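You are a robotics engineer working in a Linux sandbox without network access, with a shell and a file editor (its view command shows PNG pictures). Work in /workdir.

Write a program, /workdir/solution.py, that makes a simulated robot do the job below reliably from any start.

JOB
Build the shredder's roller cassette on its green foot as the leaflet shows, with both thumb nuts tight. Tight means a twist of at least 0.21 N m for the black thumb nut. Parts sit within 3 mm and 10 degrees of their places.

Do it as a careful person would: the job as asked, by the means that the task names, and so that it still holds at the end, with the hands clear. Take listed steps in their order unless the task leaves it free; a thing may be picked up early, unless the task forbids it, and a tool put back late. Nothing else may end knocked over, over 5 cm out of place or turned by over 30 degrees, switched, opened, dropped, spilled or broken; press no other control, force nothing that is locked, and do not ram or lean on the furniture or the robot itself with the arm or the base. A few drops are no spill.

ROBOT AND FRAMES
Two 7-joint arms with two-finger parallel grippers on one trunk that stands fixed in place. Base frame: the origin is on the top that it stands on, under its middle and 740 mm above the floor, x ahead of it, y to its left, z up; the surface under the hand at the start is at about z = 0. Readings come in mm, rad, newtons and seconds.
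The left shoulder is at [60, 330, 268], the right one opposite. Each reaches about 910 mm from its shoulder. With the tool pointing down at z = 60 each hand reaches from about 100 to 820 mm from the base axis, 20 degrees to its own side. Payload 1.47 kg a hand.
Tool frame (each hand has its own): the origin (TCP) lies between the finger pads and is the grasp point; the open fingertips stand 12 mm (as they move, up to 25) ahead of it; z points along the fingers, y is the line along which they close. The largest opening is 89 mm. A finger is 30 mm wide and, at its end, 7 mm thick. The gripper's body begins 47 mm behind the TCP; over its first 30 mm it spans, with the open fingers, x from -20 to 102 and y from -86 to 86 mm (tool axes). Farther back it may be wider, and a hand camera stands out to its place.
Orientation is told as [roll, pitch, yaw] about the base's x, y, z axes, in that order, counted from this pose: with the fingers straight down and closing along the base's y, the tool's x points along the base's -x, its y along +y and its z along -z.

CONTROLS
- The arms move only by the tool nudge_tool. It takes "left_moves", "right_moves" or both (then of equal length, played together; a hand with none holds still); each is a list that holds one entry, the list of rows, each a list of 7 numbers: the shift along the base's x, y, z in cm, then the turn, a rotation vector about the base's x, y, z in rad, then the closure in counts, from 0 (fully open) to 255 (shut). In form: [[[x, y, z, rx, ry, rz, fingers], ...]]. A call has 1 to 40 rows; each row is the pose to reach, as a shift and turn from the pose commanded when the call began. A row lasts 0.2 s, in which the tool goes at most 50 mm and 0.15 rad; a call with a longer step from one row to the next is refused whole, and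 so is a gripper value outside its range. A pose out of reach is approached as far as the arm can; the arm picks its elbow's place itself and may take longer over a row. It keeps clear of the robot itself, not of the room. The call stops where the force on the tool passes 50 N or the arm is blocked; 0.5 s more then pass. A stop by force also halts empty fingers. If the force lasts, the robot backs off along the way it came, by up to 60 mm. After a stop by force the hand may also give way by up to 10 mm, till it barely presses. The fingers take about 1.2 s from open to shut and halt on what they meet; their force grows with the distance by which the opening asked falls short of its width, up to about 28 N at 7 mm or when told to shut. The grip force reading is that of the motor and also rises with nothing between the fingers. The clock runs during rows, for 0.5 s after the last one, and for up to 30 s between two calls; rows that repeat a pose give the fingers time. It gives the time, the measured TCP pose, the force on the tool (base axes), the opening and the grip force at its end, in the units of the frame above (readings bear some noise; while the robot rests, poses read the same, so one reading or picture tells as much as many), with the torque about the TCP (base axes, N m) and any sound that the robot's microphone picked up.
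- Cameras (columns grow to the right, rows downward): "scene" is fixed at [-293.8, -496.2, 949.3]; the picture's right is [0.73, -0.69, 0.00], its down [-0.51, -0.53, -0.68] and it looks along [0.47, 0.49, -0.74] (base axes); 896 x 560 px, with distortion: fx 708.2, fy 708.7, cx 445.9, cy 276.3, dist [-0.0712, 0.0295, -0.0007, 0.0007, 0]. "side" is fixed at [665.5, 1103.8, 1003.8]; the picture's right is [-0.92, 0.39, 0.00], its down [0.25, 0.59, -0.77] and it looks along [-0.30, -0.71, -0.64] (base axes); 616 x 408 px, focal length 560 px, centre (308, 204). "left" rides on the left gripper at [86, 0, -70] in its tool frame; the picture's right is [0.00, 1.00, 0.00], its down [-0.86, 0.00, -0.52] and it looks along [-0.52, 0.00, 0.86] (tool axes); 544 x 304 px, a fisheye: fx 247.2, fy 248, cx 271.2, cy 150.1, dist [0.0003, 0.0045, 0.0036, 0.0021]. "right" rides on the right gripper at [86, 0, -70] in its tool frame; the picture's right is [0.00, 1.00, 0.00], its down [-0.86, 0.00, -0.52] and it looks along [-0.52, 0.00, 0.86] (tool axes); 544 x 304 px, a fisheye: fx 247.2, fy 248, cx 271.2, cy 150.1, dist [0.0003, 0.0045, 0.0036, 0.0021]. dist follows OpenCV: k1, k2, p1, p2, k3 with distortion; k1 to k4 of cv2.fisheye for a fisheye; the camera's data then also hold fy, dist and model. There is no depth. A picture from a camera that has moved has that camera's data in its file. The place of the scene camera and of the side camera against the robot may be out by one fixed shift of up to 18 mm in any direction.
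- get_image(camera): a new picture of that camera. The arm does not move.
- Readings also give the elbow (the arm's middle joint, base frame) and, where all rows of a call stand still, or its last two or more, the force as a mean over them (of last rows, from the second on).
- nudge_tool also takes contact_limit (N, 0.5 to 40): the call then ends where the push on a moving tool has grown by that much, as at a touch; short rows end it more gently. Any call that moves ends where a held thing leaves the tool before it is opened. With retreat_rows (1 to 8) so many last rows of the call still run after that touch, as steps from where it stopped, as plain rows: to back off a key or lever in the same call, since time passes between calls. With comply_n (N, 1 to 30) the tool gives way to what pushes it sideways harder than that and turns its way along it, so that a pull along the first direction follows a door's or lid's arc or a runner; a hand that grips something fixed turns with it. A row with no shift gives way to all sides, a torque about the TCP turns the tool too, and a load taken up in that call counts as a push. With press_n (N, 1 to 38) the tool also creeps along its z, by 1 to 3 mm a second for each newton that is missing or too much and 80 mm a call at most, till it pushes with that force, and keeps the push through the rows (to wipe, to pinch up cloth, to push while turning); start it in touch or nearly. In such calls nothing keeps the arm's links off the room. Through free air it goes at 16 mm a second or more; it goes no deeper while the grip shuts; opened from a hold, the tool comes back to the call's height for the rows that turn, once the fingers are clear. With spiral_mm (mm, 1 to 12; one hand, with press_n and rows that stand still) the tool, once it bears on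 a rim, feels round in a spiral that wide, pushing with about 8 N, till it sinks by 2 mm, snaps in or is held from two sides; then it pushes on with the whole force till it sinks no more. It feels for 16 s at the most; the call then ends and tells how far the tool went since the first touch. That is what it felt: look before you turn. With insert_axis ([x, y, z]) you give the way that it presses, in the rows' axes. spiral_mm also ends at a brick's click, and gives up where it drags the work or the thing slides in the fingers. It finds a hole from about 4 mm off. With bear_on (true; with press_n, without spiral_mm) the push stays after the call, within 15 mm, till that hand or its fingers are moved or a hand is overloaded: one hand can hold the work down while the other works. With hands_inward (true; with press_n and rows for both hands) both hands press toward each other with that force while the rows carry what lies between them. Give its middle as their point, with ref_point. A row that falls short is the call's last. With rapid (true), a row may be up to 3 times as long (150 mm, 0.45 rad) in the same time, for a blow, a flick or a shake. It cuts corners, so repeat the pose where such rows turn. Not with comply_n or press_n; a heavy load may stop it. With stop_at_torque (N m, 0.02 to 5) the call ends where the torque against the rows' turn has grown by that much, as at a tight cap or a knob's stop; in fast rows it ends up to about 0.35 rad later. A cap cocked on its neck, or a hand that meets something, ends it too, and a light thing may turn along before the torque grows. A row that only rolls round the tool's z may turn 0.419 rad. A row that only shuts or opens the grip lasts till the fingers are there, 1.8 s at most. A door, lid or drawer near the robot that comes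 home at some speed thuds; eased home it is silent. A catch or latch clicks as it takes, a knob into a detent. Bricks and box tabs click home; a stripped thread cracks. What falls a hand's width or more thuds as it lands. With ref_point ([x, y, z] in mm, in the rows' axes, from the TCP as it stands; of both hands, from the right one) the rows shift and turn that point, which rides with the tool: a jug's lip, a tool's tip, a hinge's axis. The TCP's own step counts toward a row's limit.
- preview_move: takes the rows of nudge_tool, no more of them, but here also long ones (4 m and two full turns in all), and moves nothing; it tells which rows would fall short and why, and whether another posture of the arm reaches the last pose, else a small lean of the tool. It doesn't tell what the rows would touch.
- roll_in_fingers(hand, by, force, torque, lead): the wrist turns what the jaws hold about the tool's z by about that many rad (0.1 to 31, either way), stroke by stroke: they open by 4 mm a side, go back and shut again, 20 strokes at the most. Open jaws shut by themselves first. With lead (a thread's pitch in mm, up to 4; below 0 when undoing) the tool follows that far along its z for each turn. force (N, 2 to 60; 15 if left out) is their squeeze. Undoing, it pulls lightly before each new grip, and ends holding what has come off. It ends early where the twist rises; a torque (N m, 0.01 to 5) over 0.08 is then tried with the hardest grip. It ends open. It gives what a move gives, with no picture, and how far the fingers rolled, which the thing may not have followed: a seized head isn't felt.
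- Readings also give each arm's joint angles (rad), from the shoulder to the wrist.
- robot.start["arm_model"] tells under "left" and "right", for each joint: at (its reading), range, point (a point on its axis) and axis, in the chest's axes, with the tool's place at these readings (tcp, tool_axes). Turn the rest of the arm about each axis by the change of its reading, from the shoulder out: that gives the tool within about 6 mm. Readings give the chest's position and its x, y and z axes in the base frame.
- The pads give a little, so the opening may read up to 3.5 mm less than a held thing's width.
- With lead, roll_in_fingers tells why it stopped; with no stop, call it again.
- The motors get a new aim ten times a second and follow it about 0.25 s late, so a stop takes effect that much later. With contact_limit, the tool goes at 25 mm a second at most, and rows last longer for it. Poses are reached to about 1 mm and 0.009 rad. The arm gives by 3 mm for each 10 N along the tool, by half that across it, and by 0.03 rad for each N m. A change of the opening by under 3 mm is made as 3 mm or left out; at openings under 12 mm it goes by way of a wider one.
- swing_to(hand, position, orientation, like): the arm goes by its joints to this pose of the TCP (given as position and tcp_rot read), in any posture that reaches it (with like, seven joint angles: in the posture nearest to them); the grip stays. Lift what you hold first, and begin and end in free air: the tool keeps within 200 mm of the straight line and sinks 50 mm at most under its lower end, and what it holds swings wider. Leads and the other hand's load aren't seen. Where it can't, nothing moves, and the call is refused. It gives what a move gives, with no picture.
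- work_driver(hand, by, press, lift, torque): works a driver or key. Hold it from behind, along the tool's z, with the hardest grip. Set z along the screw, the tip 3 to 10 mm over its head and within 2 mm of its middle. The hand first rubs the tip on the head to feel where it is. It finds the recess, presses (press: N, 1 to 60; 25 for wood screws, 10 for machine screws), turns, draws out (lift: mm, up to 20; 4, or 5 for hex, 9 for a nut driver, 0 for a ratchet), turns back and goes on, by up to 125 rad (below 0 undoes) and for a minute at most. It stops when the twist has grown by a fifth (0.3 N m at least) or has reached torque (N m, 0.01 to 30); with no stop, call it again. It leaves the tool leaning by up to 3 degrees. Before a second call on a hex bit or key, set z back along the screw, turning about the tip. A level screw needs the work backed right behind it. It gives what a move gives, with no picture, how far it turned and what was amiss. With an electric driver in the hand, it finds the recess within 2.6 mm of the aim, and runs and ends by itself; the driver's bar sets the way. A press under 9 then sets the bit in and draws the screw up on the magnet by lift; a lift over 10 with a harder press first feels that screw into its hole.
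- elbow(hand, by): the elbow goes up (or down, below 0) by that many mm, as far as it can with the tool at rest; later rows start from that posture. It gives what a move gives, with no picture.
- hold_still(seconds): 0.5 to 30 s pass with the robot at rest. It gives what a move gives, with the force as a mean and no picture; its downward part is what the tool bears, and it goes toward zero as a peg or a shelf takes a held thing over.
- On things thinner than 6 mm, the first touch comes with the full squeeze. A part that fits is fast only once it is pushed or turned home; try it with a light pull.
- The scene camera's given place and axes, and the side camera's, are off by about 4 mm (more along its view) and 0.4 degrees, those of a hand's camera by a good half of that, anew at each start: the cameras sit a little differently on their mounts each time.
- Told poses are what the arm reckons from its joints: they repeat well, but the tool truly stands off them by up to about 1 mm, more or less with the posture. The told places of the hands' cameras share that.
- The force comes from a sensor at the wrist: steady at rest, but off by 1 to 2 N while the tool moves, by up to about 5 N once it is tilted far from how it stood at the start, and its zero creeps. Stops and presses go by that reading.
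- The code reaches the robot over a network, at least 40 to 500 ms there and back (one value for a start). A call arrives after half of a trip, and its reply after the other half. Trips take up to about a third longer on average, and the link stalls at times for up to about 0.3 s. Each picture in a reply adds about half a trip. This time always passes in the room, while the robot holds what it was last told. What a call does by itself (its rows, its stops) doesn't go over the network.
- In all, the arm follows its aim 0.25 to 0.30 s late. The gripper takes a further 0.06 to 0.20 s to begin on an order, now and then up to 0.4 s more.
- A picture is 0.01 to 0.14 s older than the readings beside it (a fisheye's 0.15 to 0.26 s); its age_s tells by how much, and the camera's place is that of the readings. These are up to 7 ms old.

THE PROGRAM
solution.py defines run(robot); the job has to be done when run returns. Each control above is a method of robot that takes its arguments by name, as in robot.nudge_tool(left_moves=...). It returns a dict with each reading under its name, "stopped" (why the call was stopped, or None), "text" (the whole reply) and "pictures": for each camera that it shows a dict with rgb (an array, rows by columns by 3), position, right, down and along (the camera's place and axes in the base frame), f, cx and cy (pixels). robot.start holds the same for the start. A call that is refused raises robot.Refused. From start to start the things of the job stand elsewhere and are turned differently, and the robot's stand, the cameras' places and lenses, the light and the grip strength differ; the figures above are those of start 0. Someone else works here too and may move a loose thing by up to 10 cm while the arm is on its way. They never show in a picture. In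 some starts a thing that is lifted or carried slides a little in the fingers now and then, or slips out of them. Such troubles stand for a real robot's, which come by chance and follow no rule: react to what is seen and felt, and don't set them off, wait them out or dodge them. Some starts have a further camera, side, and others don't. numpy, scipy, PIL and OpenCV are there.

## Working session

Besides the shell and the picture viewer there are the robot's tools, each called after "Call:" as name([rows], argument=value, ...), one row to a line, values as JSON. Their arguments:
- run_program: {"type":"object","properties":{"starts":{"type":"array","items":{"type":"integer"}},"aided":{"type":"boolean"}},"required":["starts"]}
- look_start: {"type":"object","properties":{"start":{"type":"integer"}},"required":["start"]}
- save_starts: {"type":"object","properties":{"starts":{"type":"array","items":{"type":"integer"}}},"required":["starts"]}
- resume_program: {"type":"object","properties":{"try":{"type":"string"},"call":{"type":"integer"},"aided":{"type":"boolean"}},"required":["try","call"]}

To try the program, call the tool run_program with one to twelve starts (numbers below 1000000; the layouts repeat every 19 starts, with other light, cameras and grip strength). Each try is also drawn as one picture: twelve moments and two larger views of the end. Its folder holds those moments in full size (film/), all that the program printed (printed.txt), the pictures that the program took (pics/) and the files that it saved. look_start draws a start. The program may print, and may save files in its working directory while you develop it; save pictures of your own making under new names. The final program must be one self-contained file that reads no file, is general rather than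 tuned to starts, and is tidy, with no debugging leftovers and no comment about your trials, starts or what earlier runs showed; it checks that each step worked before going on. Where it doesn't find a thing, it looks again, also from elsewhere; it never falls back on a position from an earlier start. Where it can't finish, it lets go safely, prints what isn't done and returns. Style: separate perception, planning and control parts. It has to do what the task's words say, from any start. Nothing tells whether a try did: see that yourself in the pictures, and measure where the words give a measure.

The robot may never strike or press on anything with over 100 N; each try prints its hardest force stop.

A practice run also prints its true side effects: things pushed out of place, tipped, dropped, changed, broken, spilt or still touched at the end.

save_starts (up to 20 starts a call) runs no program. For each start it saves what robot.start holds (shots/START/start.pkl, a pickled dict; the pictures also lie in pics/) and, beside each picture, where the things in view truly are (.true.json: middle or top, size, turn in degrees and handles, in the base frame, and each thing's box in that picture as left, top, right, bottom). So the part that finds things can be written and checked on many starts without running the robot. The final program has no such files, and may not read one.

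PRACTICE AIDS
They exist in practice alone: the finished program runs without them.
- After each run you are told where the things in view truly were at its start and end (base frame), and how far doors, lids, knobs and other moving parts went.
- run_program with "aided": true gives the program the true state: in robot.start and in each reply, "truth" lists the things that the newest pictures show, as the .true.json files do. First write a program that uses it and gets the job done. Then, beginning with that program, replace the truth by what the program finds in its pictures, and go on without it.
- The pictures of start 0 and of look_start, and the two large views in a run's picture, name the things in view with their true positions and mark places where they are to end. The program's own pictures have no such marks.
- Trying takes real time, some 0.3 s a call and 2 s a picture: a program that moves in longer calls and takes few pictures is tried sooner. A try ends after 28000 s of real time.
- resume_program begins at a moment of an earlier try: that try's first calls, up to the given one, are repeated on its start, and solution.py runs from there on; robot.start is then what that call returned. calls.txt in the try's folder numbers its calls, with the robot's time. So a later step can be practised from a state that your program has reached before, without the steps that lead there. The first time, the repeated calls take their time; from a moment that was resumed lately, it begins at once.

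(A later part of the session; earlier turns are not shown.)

```bash
cd /workdir && sed -n 1,520p solution.py
```

```text
"""Builds the shredder's roller cassette on its green foot, as the leaflet shows.

The file has four parts: perception (pictures to poses), planning (poses to grasps and
paths), control (the arms) and the job, which strings them together. Units are mm, rad and N.
"""
import copy
from collections import namedtuple
from contextlib import contextmanager
from dataclasses import dataclass
from functools import cache, cached_property, partial
from itertools import chain, islice, product

import cv2
import numpy as np
from scipy import ndimage
from scipy.spatial.transform import Rotation

deg = np.radians

# ------------------------------------------------------------------ the parts and the leaflet

# Colours are flags: a middling grey counts both as bright and as black.
UNSEEN, WOOD, BRIGHT, BLACK, BLUE, GREEN, BRONZE, OTHER = 0, 1, 2, 4, 8, 16, 32, 64

# width is the size across the jaws; a kind with a length is a flat bar along its own y, with
# bores for the shafts and holes for the posts; below its waist a kind has only a narrower neck.
Kind = namedtuple("Kind", "name colour width height bore waist neck length hole hexagon", defaults=(0, 0, 0, 0, False))
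GEAR = Kind("gear", BRIGHT, 48.4, 12, 12.9, hexagon=True)
RING = Kind("ring", BRIGHT, 55, 11, 13.5, hexagon=True)
SPACER = Kind("spacer", BLUE, 29.3, 11, 14.9)
BUSH = Kind("bush", BRONZE, 23.4, 18, 10.7, waist=9, neck=16)
NUT = Kind("thumb nut", BLACK, 28.5, 17.7, 9.4, waist=7, neck=17)
COVER = Kind("gear cover", BLACK, 54, 8, 16, length=180, hole=15)
PLATE = Kind("end plate", GREEN, 50, 10, 16.5, length=180, hole=9.5)
FOOT = Kind("foot", GREEN, 78.8, 18, 0, length=188.8)
DISCS, BARS = (GEAR, RING, SPACER, BUSH, NUT), (COVER, PLATE)

# The foot's frame: x runs away from the label, y to the left as seen from the label's side.
FOOT_HALF = np.array([39.4, 94.4])
FOOT_TOP = 18
SHAFT_Y, SHAFT_TOP = 22, 117.5
POST_Y, POST_TOP = 75, 121
HEXAGON_TOP = 95
PINS = [(SHAFT_Y, 4.9, SHAFT_TOP), (POST_Y, 3.9, POST_TOP)]

# A seat: where along the foot a part goes, the height of its underside, and its turn there.
Seat = namedtuple("Seat", "kind y z turn")


def leaflet():
    """The seats in the order of the leaflet's steps."""
    flats = {SHAFT_Y: deg(30), -SHAFT_Y: deg(40)}
    seats = [Seat(GEAR, y, FOOT_TOP, flats[y]) for y in (SHAFT_Y, -SHAFT_Y)]
    seats.append(Seat(COVER, 0, 31, 0))
    for layer in range(5):
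        y, z = SHAFT_Y * (-1) ** layer, 39 + RING.height * layer
        seats += [Seat(RING, y, z, flats[y]), Seat(SPACER, -y, z, 0)]
    seats.append(Seat(PLATE, 0, 96, 0))
    seats += [Seat(BUSH, y, 97, 0) for y in (SHAFT_Y, -SHAFT_Y)]
    return seats + [Seat(NUT, y, 106, 0) for y in (POST_Y, -POST_Y)]


# ------------------------------------------------------------------ the robot and its ways

BASES = {"left": (60.0, 330.0), "right": (60.0, -330.0)}
FULL_OPENING = 88.7
SHOULDER_Z, UPPER_ARM, FOREARM, WRIST_OFFSET, WRIST_LENGTH, REACH = 268, 298, 351, 76, 247, 760
USUAL_JOINTS = (-0.4, 0, 2, 0, 1.5, 0)
TOOL_DOWN = np.diag([-1.0, 1.0, -1.0])
MOUNT_DOUBT = np.array([5, 5, 5, 1, 1, 1])
# The gripper's body and its camera: from and to along the tool's x, half-width, start behind the TCP.
HAND_BLOCKS = [(-22, 22, 52, 47), (-40, 40, 52, 65), (-58, -30, 18, 75), (20, 112, 25, 62), (100, 130, 25, 90),
               (-50, 50, 50, 170)]
# The middles of balls that cover the hand, and how far they keep from those of the other arm.
HAND_BALLS = np.array([(0, 35, -25), (0, -35, -25), (75, 0, -85), (0, 0, -90), (0, 0, -170), (0, 0, -250)])
ARMS_APART = 155
ELBOW_SIZE = 150                # how far the forearm may stand out around the elbow's joint

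# An upright body: its middle, yaw and half-sizes, the radius that rounds it off, and its top.
Body = namedtuple("Body", "x y yaw half_x half_y rounding top")
STAND = [Body(*base, 0, 0, 0, radius, top) for base in BASES.values() for radius, top in ((65, 13), (56, 330))] + [
    Body(0, 0, 0, 0, 0, 50, 125), Body(-15, 0, 0, 90, 28, 0, 125), Body(-100, 0, 0, 100, 0, 30, np.inf)]

STEP, TURN_STEP = 44, 0.135     # the most that a row shifts and turns the hand
CARRY_Z = 165                   # the TCP's height at which the fingers pass over the pins
OVER_PARTS = 32                 # the height at which a load passes over the loose parts
LOWEST_OVER_PINS = 77           # the TCP's height at which the gripper's body still clears them
TALL = 290                      # nothing that stands on the bench is taken to be taller
IN_THE_OPEN = 270               # how far ahead the hand can turn freely, clear of the robot's stand
HOVER = 62                      # how far before its grasp the hand looks at a part
TOUCH = 8                       # the push that counts as meeting something
SEATED = 3.5                    # a part seen no higher than this above its seat sits on it
PLAIN = 0.7                     # the share of a part's edges that one picture has to bear out for that
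STROKE = 4.8                    # one turn of the wrist on a nut
TILT_RANGE = (-0.6, 0.9)        # how far the hand can tilt with its fingertips on the bench
ASTRIDE = 24                    # the opening at which the fingers pass on both sides of a post
TIGHT = 0.21                    # N m

# ------------------------------------------------------------------ geometry

# A pose of a hand: the TCP, the yaw, and the tilt about the closing line (camera up is positive).
Pose = namedtuple("Pose", "x y z yaw tilt")
# A place of a thing: x, y and z of its underside, its yaw, and its lean about the base's x and y.
X, Y, Z, YAW, LEAN_X, LEAN_Y = np.eye(6)


def wrap(angle, period=2 * np.pi):
    return (angle + period / 2) % period - period / 2


def heading(angle):
    return np.stack([np.cos(angle), np.sin(angle)], -1)


def apart(first, second, axes=2):
    return np.linalg.norm(np.subtract(first[:axes], second[:axes]))


def polar(base, point):
    x, y = np.subtract(point[:2], base)
    return np.arctan2(y, x), np.hypot(x, y)


def tool_axes(pose):
    return TOOL_DOWN @ Rotation.from_euler("yz", [pose[4], pose[3]]).as_matrix().T


def from_tool(points, pose):
    return points @ tool_axes(pose) + pose[:3]


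def to_tool(points, pose):
    return (points - pose[:3]) @ tool_axes(pose).T


def box_distance(points, box):
    """The level distance from points to a box given by its middle, yaw and half-sizes."""
    local = (points - np.array(box[:2])) @ heading(box[2] + np.array([0, np.pi / 2])).T
    return np.linalg.norm(np.maximum(abs(local) - box[3:5], 0), axis=-1)


def turn_of(places):
    places = np.asarray(places, float)
    return (Rotation.from_rotvec(places[..., [4, 5, 3]] * (1, 1, 0))
            * Rotation.from_rotvec(places[..., [4, 5, 3]] * (0, 0, 1))).as_matrix()


def blocks_of(kind, place):
    """Points on the edges of the one or two convex blocks that make up a thing at this place."""
    plan = heading(deg(np.arange(0, 360, 15)))
    if kind.length:
        plan = plan / abs(plan).max(1, keepdims=True) * (1, kind.length / kind.width)
    sizes = [(kind.width, kind.waist, kind.height), (kind.neck, 0, kind.waist)][:1 + bool(kind.waist)]
    blocks = [[(*point * width / 2, z) for z in ends for point in plan] for width, *ends in sizes]
    return np.array(blocks) @ turn_of(place).T + place[:3]


def body_of(kind, place):
    points = np.vstack(blocks_of(kind, place))
    size = (kind.width / 2, kind.length / 2, 0) if kind.length else (0, 0, kind.width / 2)
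    return Body(*points.mean(0)[:2], place[3], *size, points[:, 2].max())


def seat_place(foot, seat):
    return foot + np.array([*seat.y * heading(foot[3] + np.pi / 2), seat.z, seat.turn, 0, 0])


def fingertip(opening):
    """How far ahead of the TCP the fingertips stand at this opening."""
    return np.sqrt(55 ** 2 - (opening / 2 - 8.9) ** 2) - 30.04


def finger_outline(opening):
    """Corners (y, z) of one finger and of its linkage in the tool frame, and their half-widths."""
    y, z = opening / 2, fingertip(opening)
    knee = (55.7 + 0.34 * opening, -36 - 0.36 * opening)
    return [([(y, z), (y + 7, z), (y + 7, z - 12), (y, z - 12)], 16),
            ([(y, z - 9), (y + 13, z - 9), (y + 14, z - 50), (y, z - 50)], 16),
            ([(y + 6, z - 36), (y + 24, z - 38), knee, (knee[0], knee[1] - 16), (20, -60)], 13)]


# ================================================================== PERCEPTION

class Picture:
    """A colour picture with the model of its camera, placed in the base frame."""

    def __init__(self, data):
        self.smooth = cv2.GaussianBlur(np.asarray(data["rgb"], np.float32), (0, 0), 0.6)
        self.position = np.array(data["position"], float)
        self.axes = Rotation.from_matrix([data["right"], data["down"], data["along"]]).as_matrix()
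        self.focal = np.array([data["f"], data.get("fy", data["f"])])
        self.centre = np.array([data["cx"], data["cy"]])
        self.fisheye = data.get("model") == "fisheye"
        self.dist = np.array(data.get("dist", [0, 0]), float)
        self.usable = np.pad(np.ones(np.subtract(self.smooth.shape[:2], 6), np.uint8), 3)

    def remounted(self, error):
        """The same picture from a camera shifted (mm) and turned (0.01 rad) in its own axes."""
        other = copy.copy(self)
        other.position = self.position + error[:3] @ self.axes
        other.axes = Rotation.from_rotvec(error[3:] / 100).as_matrix() @ self.axes
        return other

    def project(self, points):
        local = (points - self.position) @ self.axes.T
        side = np.hypot(local[..., 0], local[..., 1]) + 1e-9
        angle = np.arctan2(side, local[..., 2])
        if self.fisheye:
            radius = angle * np.polyval([*self.dist[::-1], 1], angle ** 2)
        else:
            radius = np.tan(np.minimum(angle, 1.0))
            radius = radius * np.polyval([self.dist[1], self.dist[0], 1], radius ** 2)
        return self.centre + self.focal * local[..., :2] * (radius / side)[..., None]

    def sample(self, layer, pixels, method=cv2.INTER_LINEAR):
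        """Values of a picture-sized layer at these pixels; zero outside the picture."""
        grid = pixels.reshape(len(pixels), -1, 2).astype(np.float32)
        return cv2.remap(layer, grid, None, method).reshape(pixels.shape[:-1] + layer.shape[2:])

    def at(self, layer, points):
        return self.sample(layer, self.project(points), cv2.INTER_NEAREST)

    def covered_by(self, points):
        """Per pixel: whether it lies among these points, which stand a few mm apart."""
        pixels = self.project(points).round().astype(int)[:, ::-1]
        layer = np.zeros_like(self.usable)
        layer[tuple(pixels[((pixels >= 0) & (pixels < layer.shape)).all(1)].T)] = 1
        return cv2.dilate(layer, disc(4))

    def hide(self, points):
        """Marks the outline of a convex body as unusable."""
        outline = cv2.convexHull(self.project(points).round().astype(np.int32))
        cv2.fillConvexPoly(self.usable, outline, 0)
        cv2.polylines(self.usable, [outline], True, 0, 3)

    def without(self, bodies):
        """The same picture with these convex bodies hidden."""
        other = copy.copy(self)
        other.usable = self.usable.copy()
        for points in bodies:
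            other.hide(points)
        return other

    def hide_hand(self, pose, opening):
        """Marks the fingers and the dark corners of the lens as unusable."""
        rows, columns = np.indices(self.usable.shape)
        self.usable[np.hypot(columns - self.centre[0], rows - self.centre[1]) > 1.05 * self.focal[0]] = 0
        for corners, half in finger_outline(opening):
            for side in (1, -1):
                body = np.array([(x, side * y, z) for y, z in corners for x in (-half, half)])
                self.hide(from_tool(body, pose))

    @cached_property
    def tones(self):
        """Per pixel: redness, blueness and brightness, as logarithms."""
        red, green, blue = np.log(self.smooth + 4).transpose(2, 0, 1)
        return np.dstack([red - green, blue - green, green])

    def wood_tone(self):
        """The tone of the bench top for this camera: the warmest wide stretch in front of the robot."""
        grid = ground_grid((100, -700), (600, 700), 10)
        tones = self.at(self.tones, grid)[self.at(self.usable, grid) > 0]
        warmth = tones[:, 0] - tones[:, 1]
        return np.median(tones[abs(warmth - np.percentile(warmth, 85)) < 0.15], axis=0)

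    def sort_colours(self, wood):
        """Gives each pixel its colour, judged against the bench top's tone and its brightness near by."""
        red, blue, light = (self.tones - wood).transpose(2, 0, 1)
        wooden = (abs(red) < 0.07) & (abs(blue) < 0.11) & (light > -0.9) & (self.usable > 0)
        shade = cv2.blur(light * wooden, (71, 71)) / (cv2.blur(wooden.astype(float), (71, 71)) + 0.02)
        grey, lit = (red < -0.04) & (blue > 0.06), light - shade
        rules = [(UNSEEN, self.usable == 0),
                 (WOOD, wooden),
                 (BRONZE, (red > 0.09) & (blue < -0.12)),
                 (BLUE, (red < -0.24) & (blue > 0.52)),
                 (GREEN, (red < -0.3) & (blue < 0.15)),
                 (BLACK, (lit < -0.9) | grey & (lit < -0.5)),
                 (BLACK | BRIGHT, grey & (lit < -0.15)),
                 (BRIGHT, grey)]
        self.colours = np.select([rule for _, rule in rules], [name for name, _ in rules], OTHER).astype(np.uint8)

    def share(self, colour, points):
        """Which share of the points that the picture shows has this colour; none if it shows few."""
        colours = self.at(self.colours, points)
        seen = colours[colours != UNSEEN]
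        return np.mean(seen & colour > 0) if len(seen) > 0.4 * colours.size else 0.0

    def across(self, points, tangents):
        """The pixels of points on edges, and the picture's directions across those edges."""
        pixels = self.project(points)
        along = self.project(points + 0.1 * tangents) - pixels
        return pixels, along[..., ::-1] * (1, -1) / np.linalg.norm(along, axis=-1, keepdims=True)

    def contrast(self, points, tangents):
        """From 0 to 1: how clearly the colour changes across each of these edge points."""
        pixels, normals = self.across(points, tangents)
        step = self.sample(self.smooth, pixels + 0.8 * normals) - self.sample(self.smooth, pixels - 0.8 * normals)
        step = np.linalg.norm(step, axis=-1) / (np.linalg.norm(self.sample(self.smooth, pixels), axis=-1) + 60)
        return step / (step + 0.12)

    def nearest_edges(self, points, tangents, reach):
        """Where the picture has an edge near each edge point: pixels, normals and whether it has one."""
        pixels, normals = self.across(points, tangents)
        steps = np.arange(-reach - 1, reach + 1.01, 0.25)
        lines = pixels[:, None] + steps[:, None] * normals[:, None]
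        profile = self.sample(self.smooth, lines, cv2.INTER_CUBIC)
        slope = np.linalg.norm(profile[:, 4:] - profile[:, :-4], axis=2)
        before, here, after, steps = slope[:, :-2], slope[:, 1:-1], slope[:, 2:], steps[3:-3]
        merit = here * ((here >= before) & (here > after)) * np.exp(-0.8 * (steps / reach) ** 2)
        best = np.arange(len(pixels)), merit.argmax(1)
        bend = np.minimum(before[best] - 2 * here[best] + after[best], -1e-6)
        offsets = steps[best[1]] + np.clip(0.125 * (before[best] - after[best]) / bend, -0.25, 0.25)
        return pixels + offsets[:, None] * normals, normals, merit[best] > 4


def disc(radius):
    return cv2.getStructuringElement(cv2.MORPH_ELLIPSE, (2 * int(radius) + 1,) * 2)


def ground_grid(low, high, cell, height=0.0):
    x, y = np.meshgrid(np.arange(low[0], high[0], cell), np.arange(low[1], high[1], cell), indexing="ij")
    return np.dstack([x, y, np.full(x.shape, height)])


# ------------------------------------------------------------------ edge models
# An edge model is an array of rows: a point, then the edge's direction there.

def rim(radius, z, y=0.0, angles=None):
    angles = np.linspace(0, 2 * np.pi, int(12 + 1.3 * radius), False) if angles is None else angles
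    x, across = heading(angles).T
    return np.c_[radius * x, y + radius * across, z + 0 * x, -across, x, 0 * x]


def border(corners, z, shares):
    """Points along the sides of a polygon whose corners run anticlockwise."""
    rows = []
    for first, second in zip(corners, np.roll(corners, -1, 0)):
        side = second - first
        rows += [[*(first + share * side), z, *side / np.linalg.norm(side), 0] for share in shares(side)]
    return np.array(rows)


def rectangle(half, z):
    corners = np.array([(1, -1), (1, 1), (-1, 1), (-1, -1)]) * half
    return border(corners, z, lambda side: np.linspace(0.07, 0.93, int(np.linalg.norm(side) / 8)))


def facing(edges, eye):
    """By how much the eye lies outside the upright face below each edge point, as a slope."""
    sight = eye - edges[:, :3]
    return (sight[:, 0] * edges[:, 4] - sight[:, 1] * edges[:, 3]) / np.linalg.norm(sight, axis=1)


def part_edges(kind, eye):
    """The edges of a part as seen from a point in the part's own frame."""
    top, radius = kind.height, kind.width / 2
    if eye[2] < 0:
        return np.vstack([rim(radius, kind.waist), rim(kind.neck / 2, 0), rim(kind.bore / 2, 0)])
    if kind.hexagon:
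        corners = kind.bore / np.sqrt(3) * heading(deg(np.arange(30, 390, 60)))
        bore = border(corners, top, lambda side: (0.2, 0.35, 0.5, 0.65, 0.8))
    else:
        bore = rim(kind.bore / 2, top)
    if kind is GEAR:
        tooth = [(19.3, -0.14), (24.4, -0.03), (24.4, 0.03), (19.3, 0.14)]
        corners = [r * heading(deg(20) * n + angle) for n in range(18) for r, angle in tooth]
        flanks = border(np.array(corners), top, lambda side: [0.5])
        return np.vstack([flanks, bore])
    if kind is RING:
        outline = rim(radius - 0.85, top - 0.35)
        return np.vstack([outline[facing(outline, eye) < 0.45], bore])
    if kind.length:
        outline = rectangle((radius, kind.length / 2), top)
        bore = np.vstack([rim(size / 2, top, side * y) for size, y in ((kind.bore, SHAFT_Y), (kind.hole, POST_Y))
                          for side in (1, -1)])
    else:
        outline = rim(radius, top)
    near = facing(outline, eye) > 0.15
    lower = outline[near] - (0, 0, top - kind.waist, 0, 0, 0)
    return np.vstack([outline[~near] if kind.colour == BLACK else outline, lower, bore])


def foot_edges(eye):
    """The edges of the bare foot, its shafts and its posts as seen from a point in its frame."""
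    outline = rectangle(FOOT_HALF, FOOT_TOP)
    slope = facing(outline, eye)
    edges = [outline[(slope < -0.03) | (slope > 0.15)]]
    for y, radius, top in [(side * y, *pin) for y, *pin in PINS for side in (1, -1)]:
        away = np.array([0, y]) - eye[:2]
        distance, bearing = np.linalg.norm(away), np.arctan2(away[1], away[0])
        if distance > 35:
            edges.append(rim(radius - 0.8, top - 0.7, y, bearing + np.linspace(-0.9, 0.9, 7)))
            for side in heading(bearing + np.array([1, -1]) * (np.pi / 2 + np.arcsin(radius / distance))):
                edges.append([[*(radius * side + (0, y)), z, 0, 0, 1] for z in np.linspace(102, 114, 6)])
    return np.vstack(edges)


def put(edges, places):
    """The points and directions of an edge model in the base frame, for one place or for many."""
    turn = np.swapaxes(turn_of(places), -1, -2)
    return edges[:, :3] @ turn + places[..., None, :3], edges[:, 3:] @ turn


def visible(model, picture, place):
    """Those edges of a model, put at this place, that the picture can show."""
    edges = model((picture.position - place[:3]) @ turn_of(place))
    return edges[picture.at(picture.usable, put(edges, place)[0]) > 0]


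# ------------------------------------------------------------------ fitting edge models

def fit_edges(views, size, reaches):
    """Finds the numbers, each of about unit size, with which views() lies on the pictures' edges.

    views(numbers) lists (picture, points, directions). Also gives the share of points that agree.
    """
    numbers = np.zeros(size)
    for reach in reaches:
        found = [picture.nearest_edges(points, tangents, reach) for picture, points, tangents in views(numbers)]
        pixels, normals, clear = (np.concatenate(column) for column in zip(*found))

        def misses(trial):
            expected = np.vstack([picture.project(points) for picture, points, _ in views(trial)])
            return ((expected - pixels) * normals).sum(1)

        miss = misses(numbers)
        slopes = np.array([misses(numbers + 0.01 * unit) - miss for unit in np.eye(size)]).T / 0.01
        step = np.zeros(size)
        for _ in range(5):
            weighted = slopes.T * clear / (1 + ((miss + slopes @ step) / max(0.4, reach / 5)) ** 2)
            step = -np.linalg.solve(weighted @ slopes + np.eye(size), weighted @ miss + numbers)
        numbers = numbers + step
    return numbers, np.mean(clear & (abs(miss + slopes @ step) < 0.8))


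def fit_part(pictures, kind, guess, search, freedom):
    """The place of a part near a guess, and the share of its edges that the pictures bear out.

    search lists the changes of the place that are tried first; freedom lists the ways in which
    the best of them is then refined, each as large as the doubt along it.
    """
    def views_at(place):
        views = [(picture, visible(partial(part_edges, kind), picture, place)) for picture in pictures]
        return [view for view in views if len(view[1]) >= 12]

    trials = guess + search
    start = trials[np.argmax(sum(picture.contrast(*put(edges, trials)).mean(1) for picture, edges in views_at(guess)))]
    views = views_at(start)
    if not views:
        return guess, 0.0
    numbers, agreement = fit_edges(lambda trial: [(picture, *put(edges, start + trial @ freedom))
                                                  for picture, edges in views], len(freedom), (2.5, 2, 1.5))
    place = start + numbers @ freedom
    return hexagon_turn(pictures[0], kind, place) if kind is RING else place, agreement


def hexagon_turn(picture, kind, place):
    """The place with the yaw at which the dark corners of a part's hexagonal bore stand."""
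    angles, flats = deg(np.arange(0, 360, 4)), kind.bore / 2
    rims = np.array([put(rim(flats * size, kind.height, angles=angles), place)[0] for size in (1, 1.05, 1.1, 1.15)])
    light = picture.sample(picture.tones[..., 2], picture.project(rims)).mean(0)
    return place + YAW * np.angle(light @ np.exp(6j * angles)) / 6


def lattice(*axes):
    """All sums of steps along several ways; each axis is a way and its list of steps."""
    sums = np.zeros((1, 6))
    for way, steps in axes:
        sums = (sums[:, None] + np.outer(steps, way)).reshape(-1, 6)
    return sums


def fit_foot(pictures, foot):
    """The foot's place, the error of a hand camera's mount and their agreement with views at several yaws."""
    mount, freedom = np.zeros(6), np.array([10 * X, 10 * Y, 0.1 * YAW])
    for reaches in ((8, 6, 5, 4), (3, 2, 2, 1.5)):
        models = [visible(foot_edges, picture.remounted(mount), foot) for picture in pictures]

        def views(trial):
            return [(picture.remounted(mount + trial[3:] * MOUNT_DOUBT), *put(edges, foot + trial[:3] @ freedom))
                    for picture, edges in zip(pictures, models)]

        numbers, agreement = fit_edges(views, 9, reaches)
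        foot, mount = foot + numbers[:3] @ freedom, mount + numbers[3:] * MOUNT_DOUBT
    return foot, mount, agreement


def calibrate(pictures, guess):
    """The best of such fits from all around a rough guess at the foot's place."""
    steps = range(-15, 16, 5)
    starts = guess + lattice((X, steps), (Y, steps), (YAW, deg([-2, 2])))
    return fit_foot(pictures, max((fit_foot(pictures, start) for start in starts), key=lambda fit: fit[2])[0])


# ------------------------------------------------------------------ finding things

@dataclass(eq=False)
class Part:
    """A part that was seen: from how far at the nearest, how often, and whether it is certain how it lies."""
    kind: Kind
    place: np.ndarray
    distance: float = 0.0
    sightings: int = 1
    certain: bool = False

    @property
    def flat(self):
        """Whether it lies on the bench the right way up."""
        return not self.place[[2, 4, 5]].any()


def outline_of(kind, place, margin=0.0, z=0.0):
    """Points around a thing at this place, that far outside it and that high above its underside."""
    radius = kind.width / 2 + margin
    return put(rectangle((radius, kind.length / 2 + margin), z) if kind.length else rim(radius, z), place)[0]


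def face_of(kind, place):
    """Points on the top face of a thing at this place."""
    return outline_of(kind, place, -min(8, (kind.width - kind.bore) / 4), kind.height)
```

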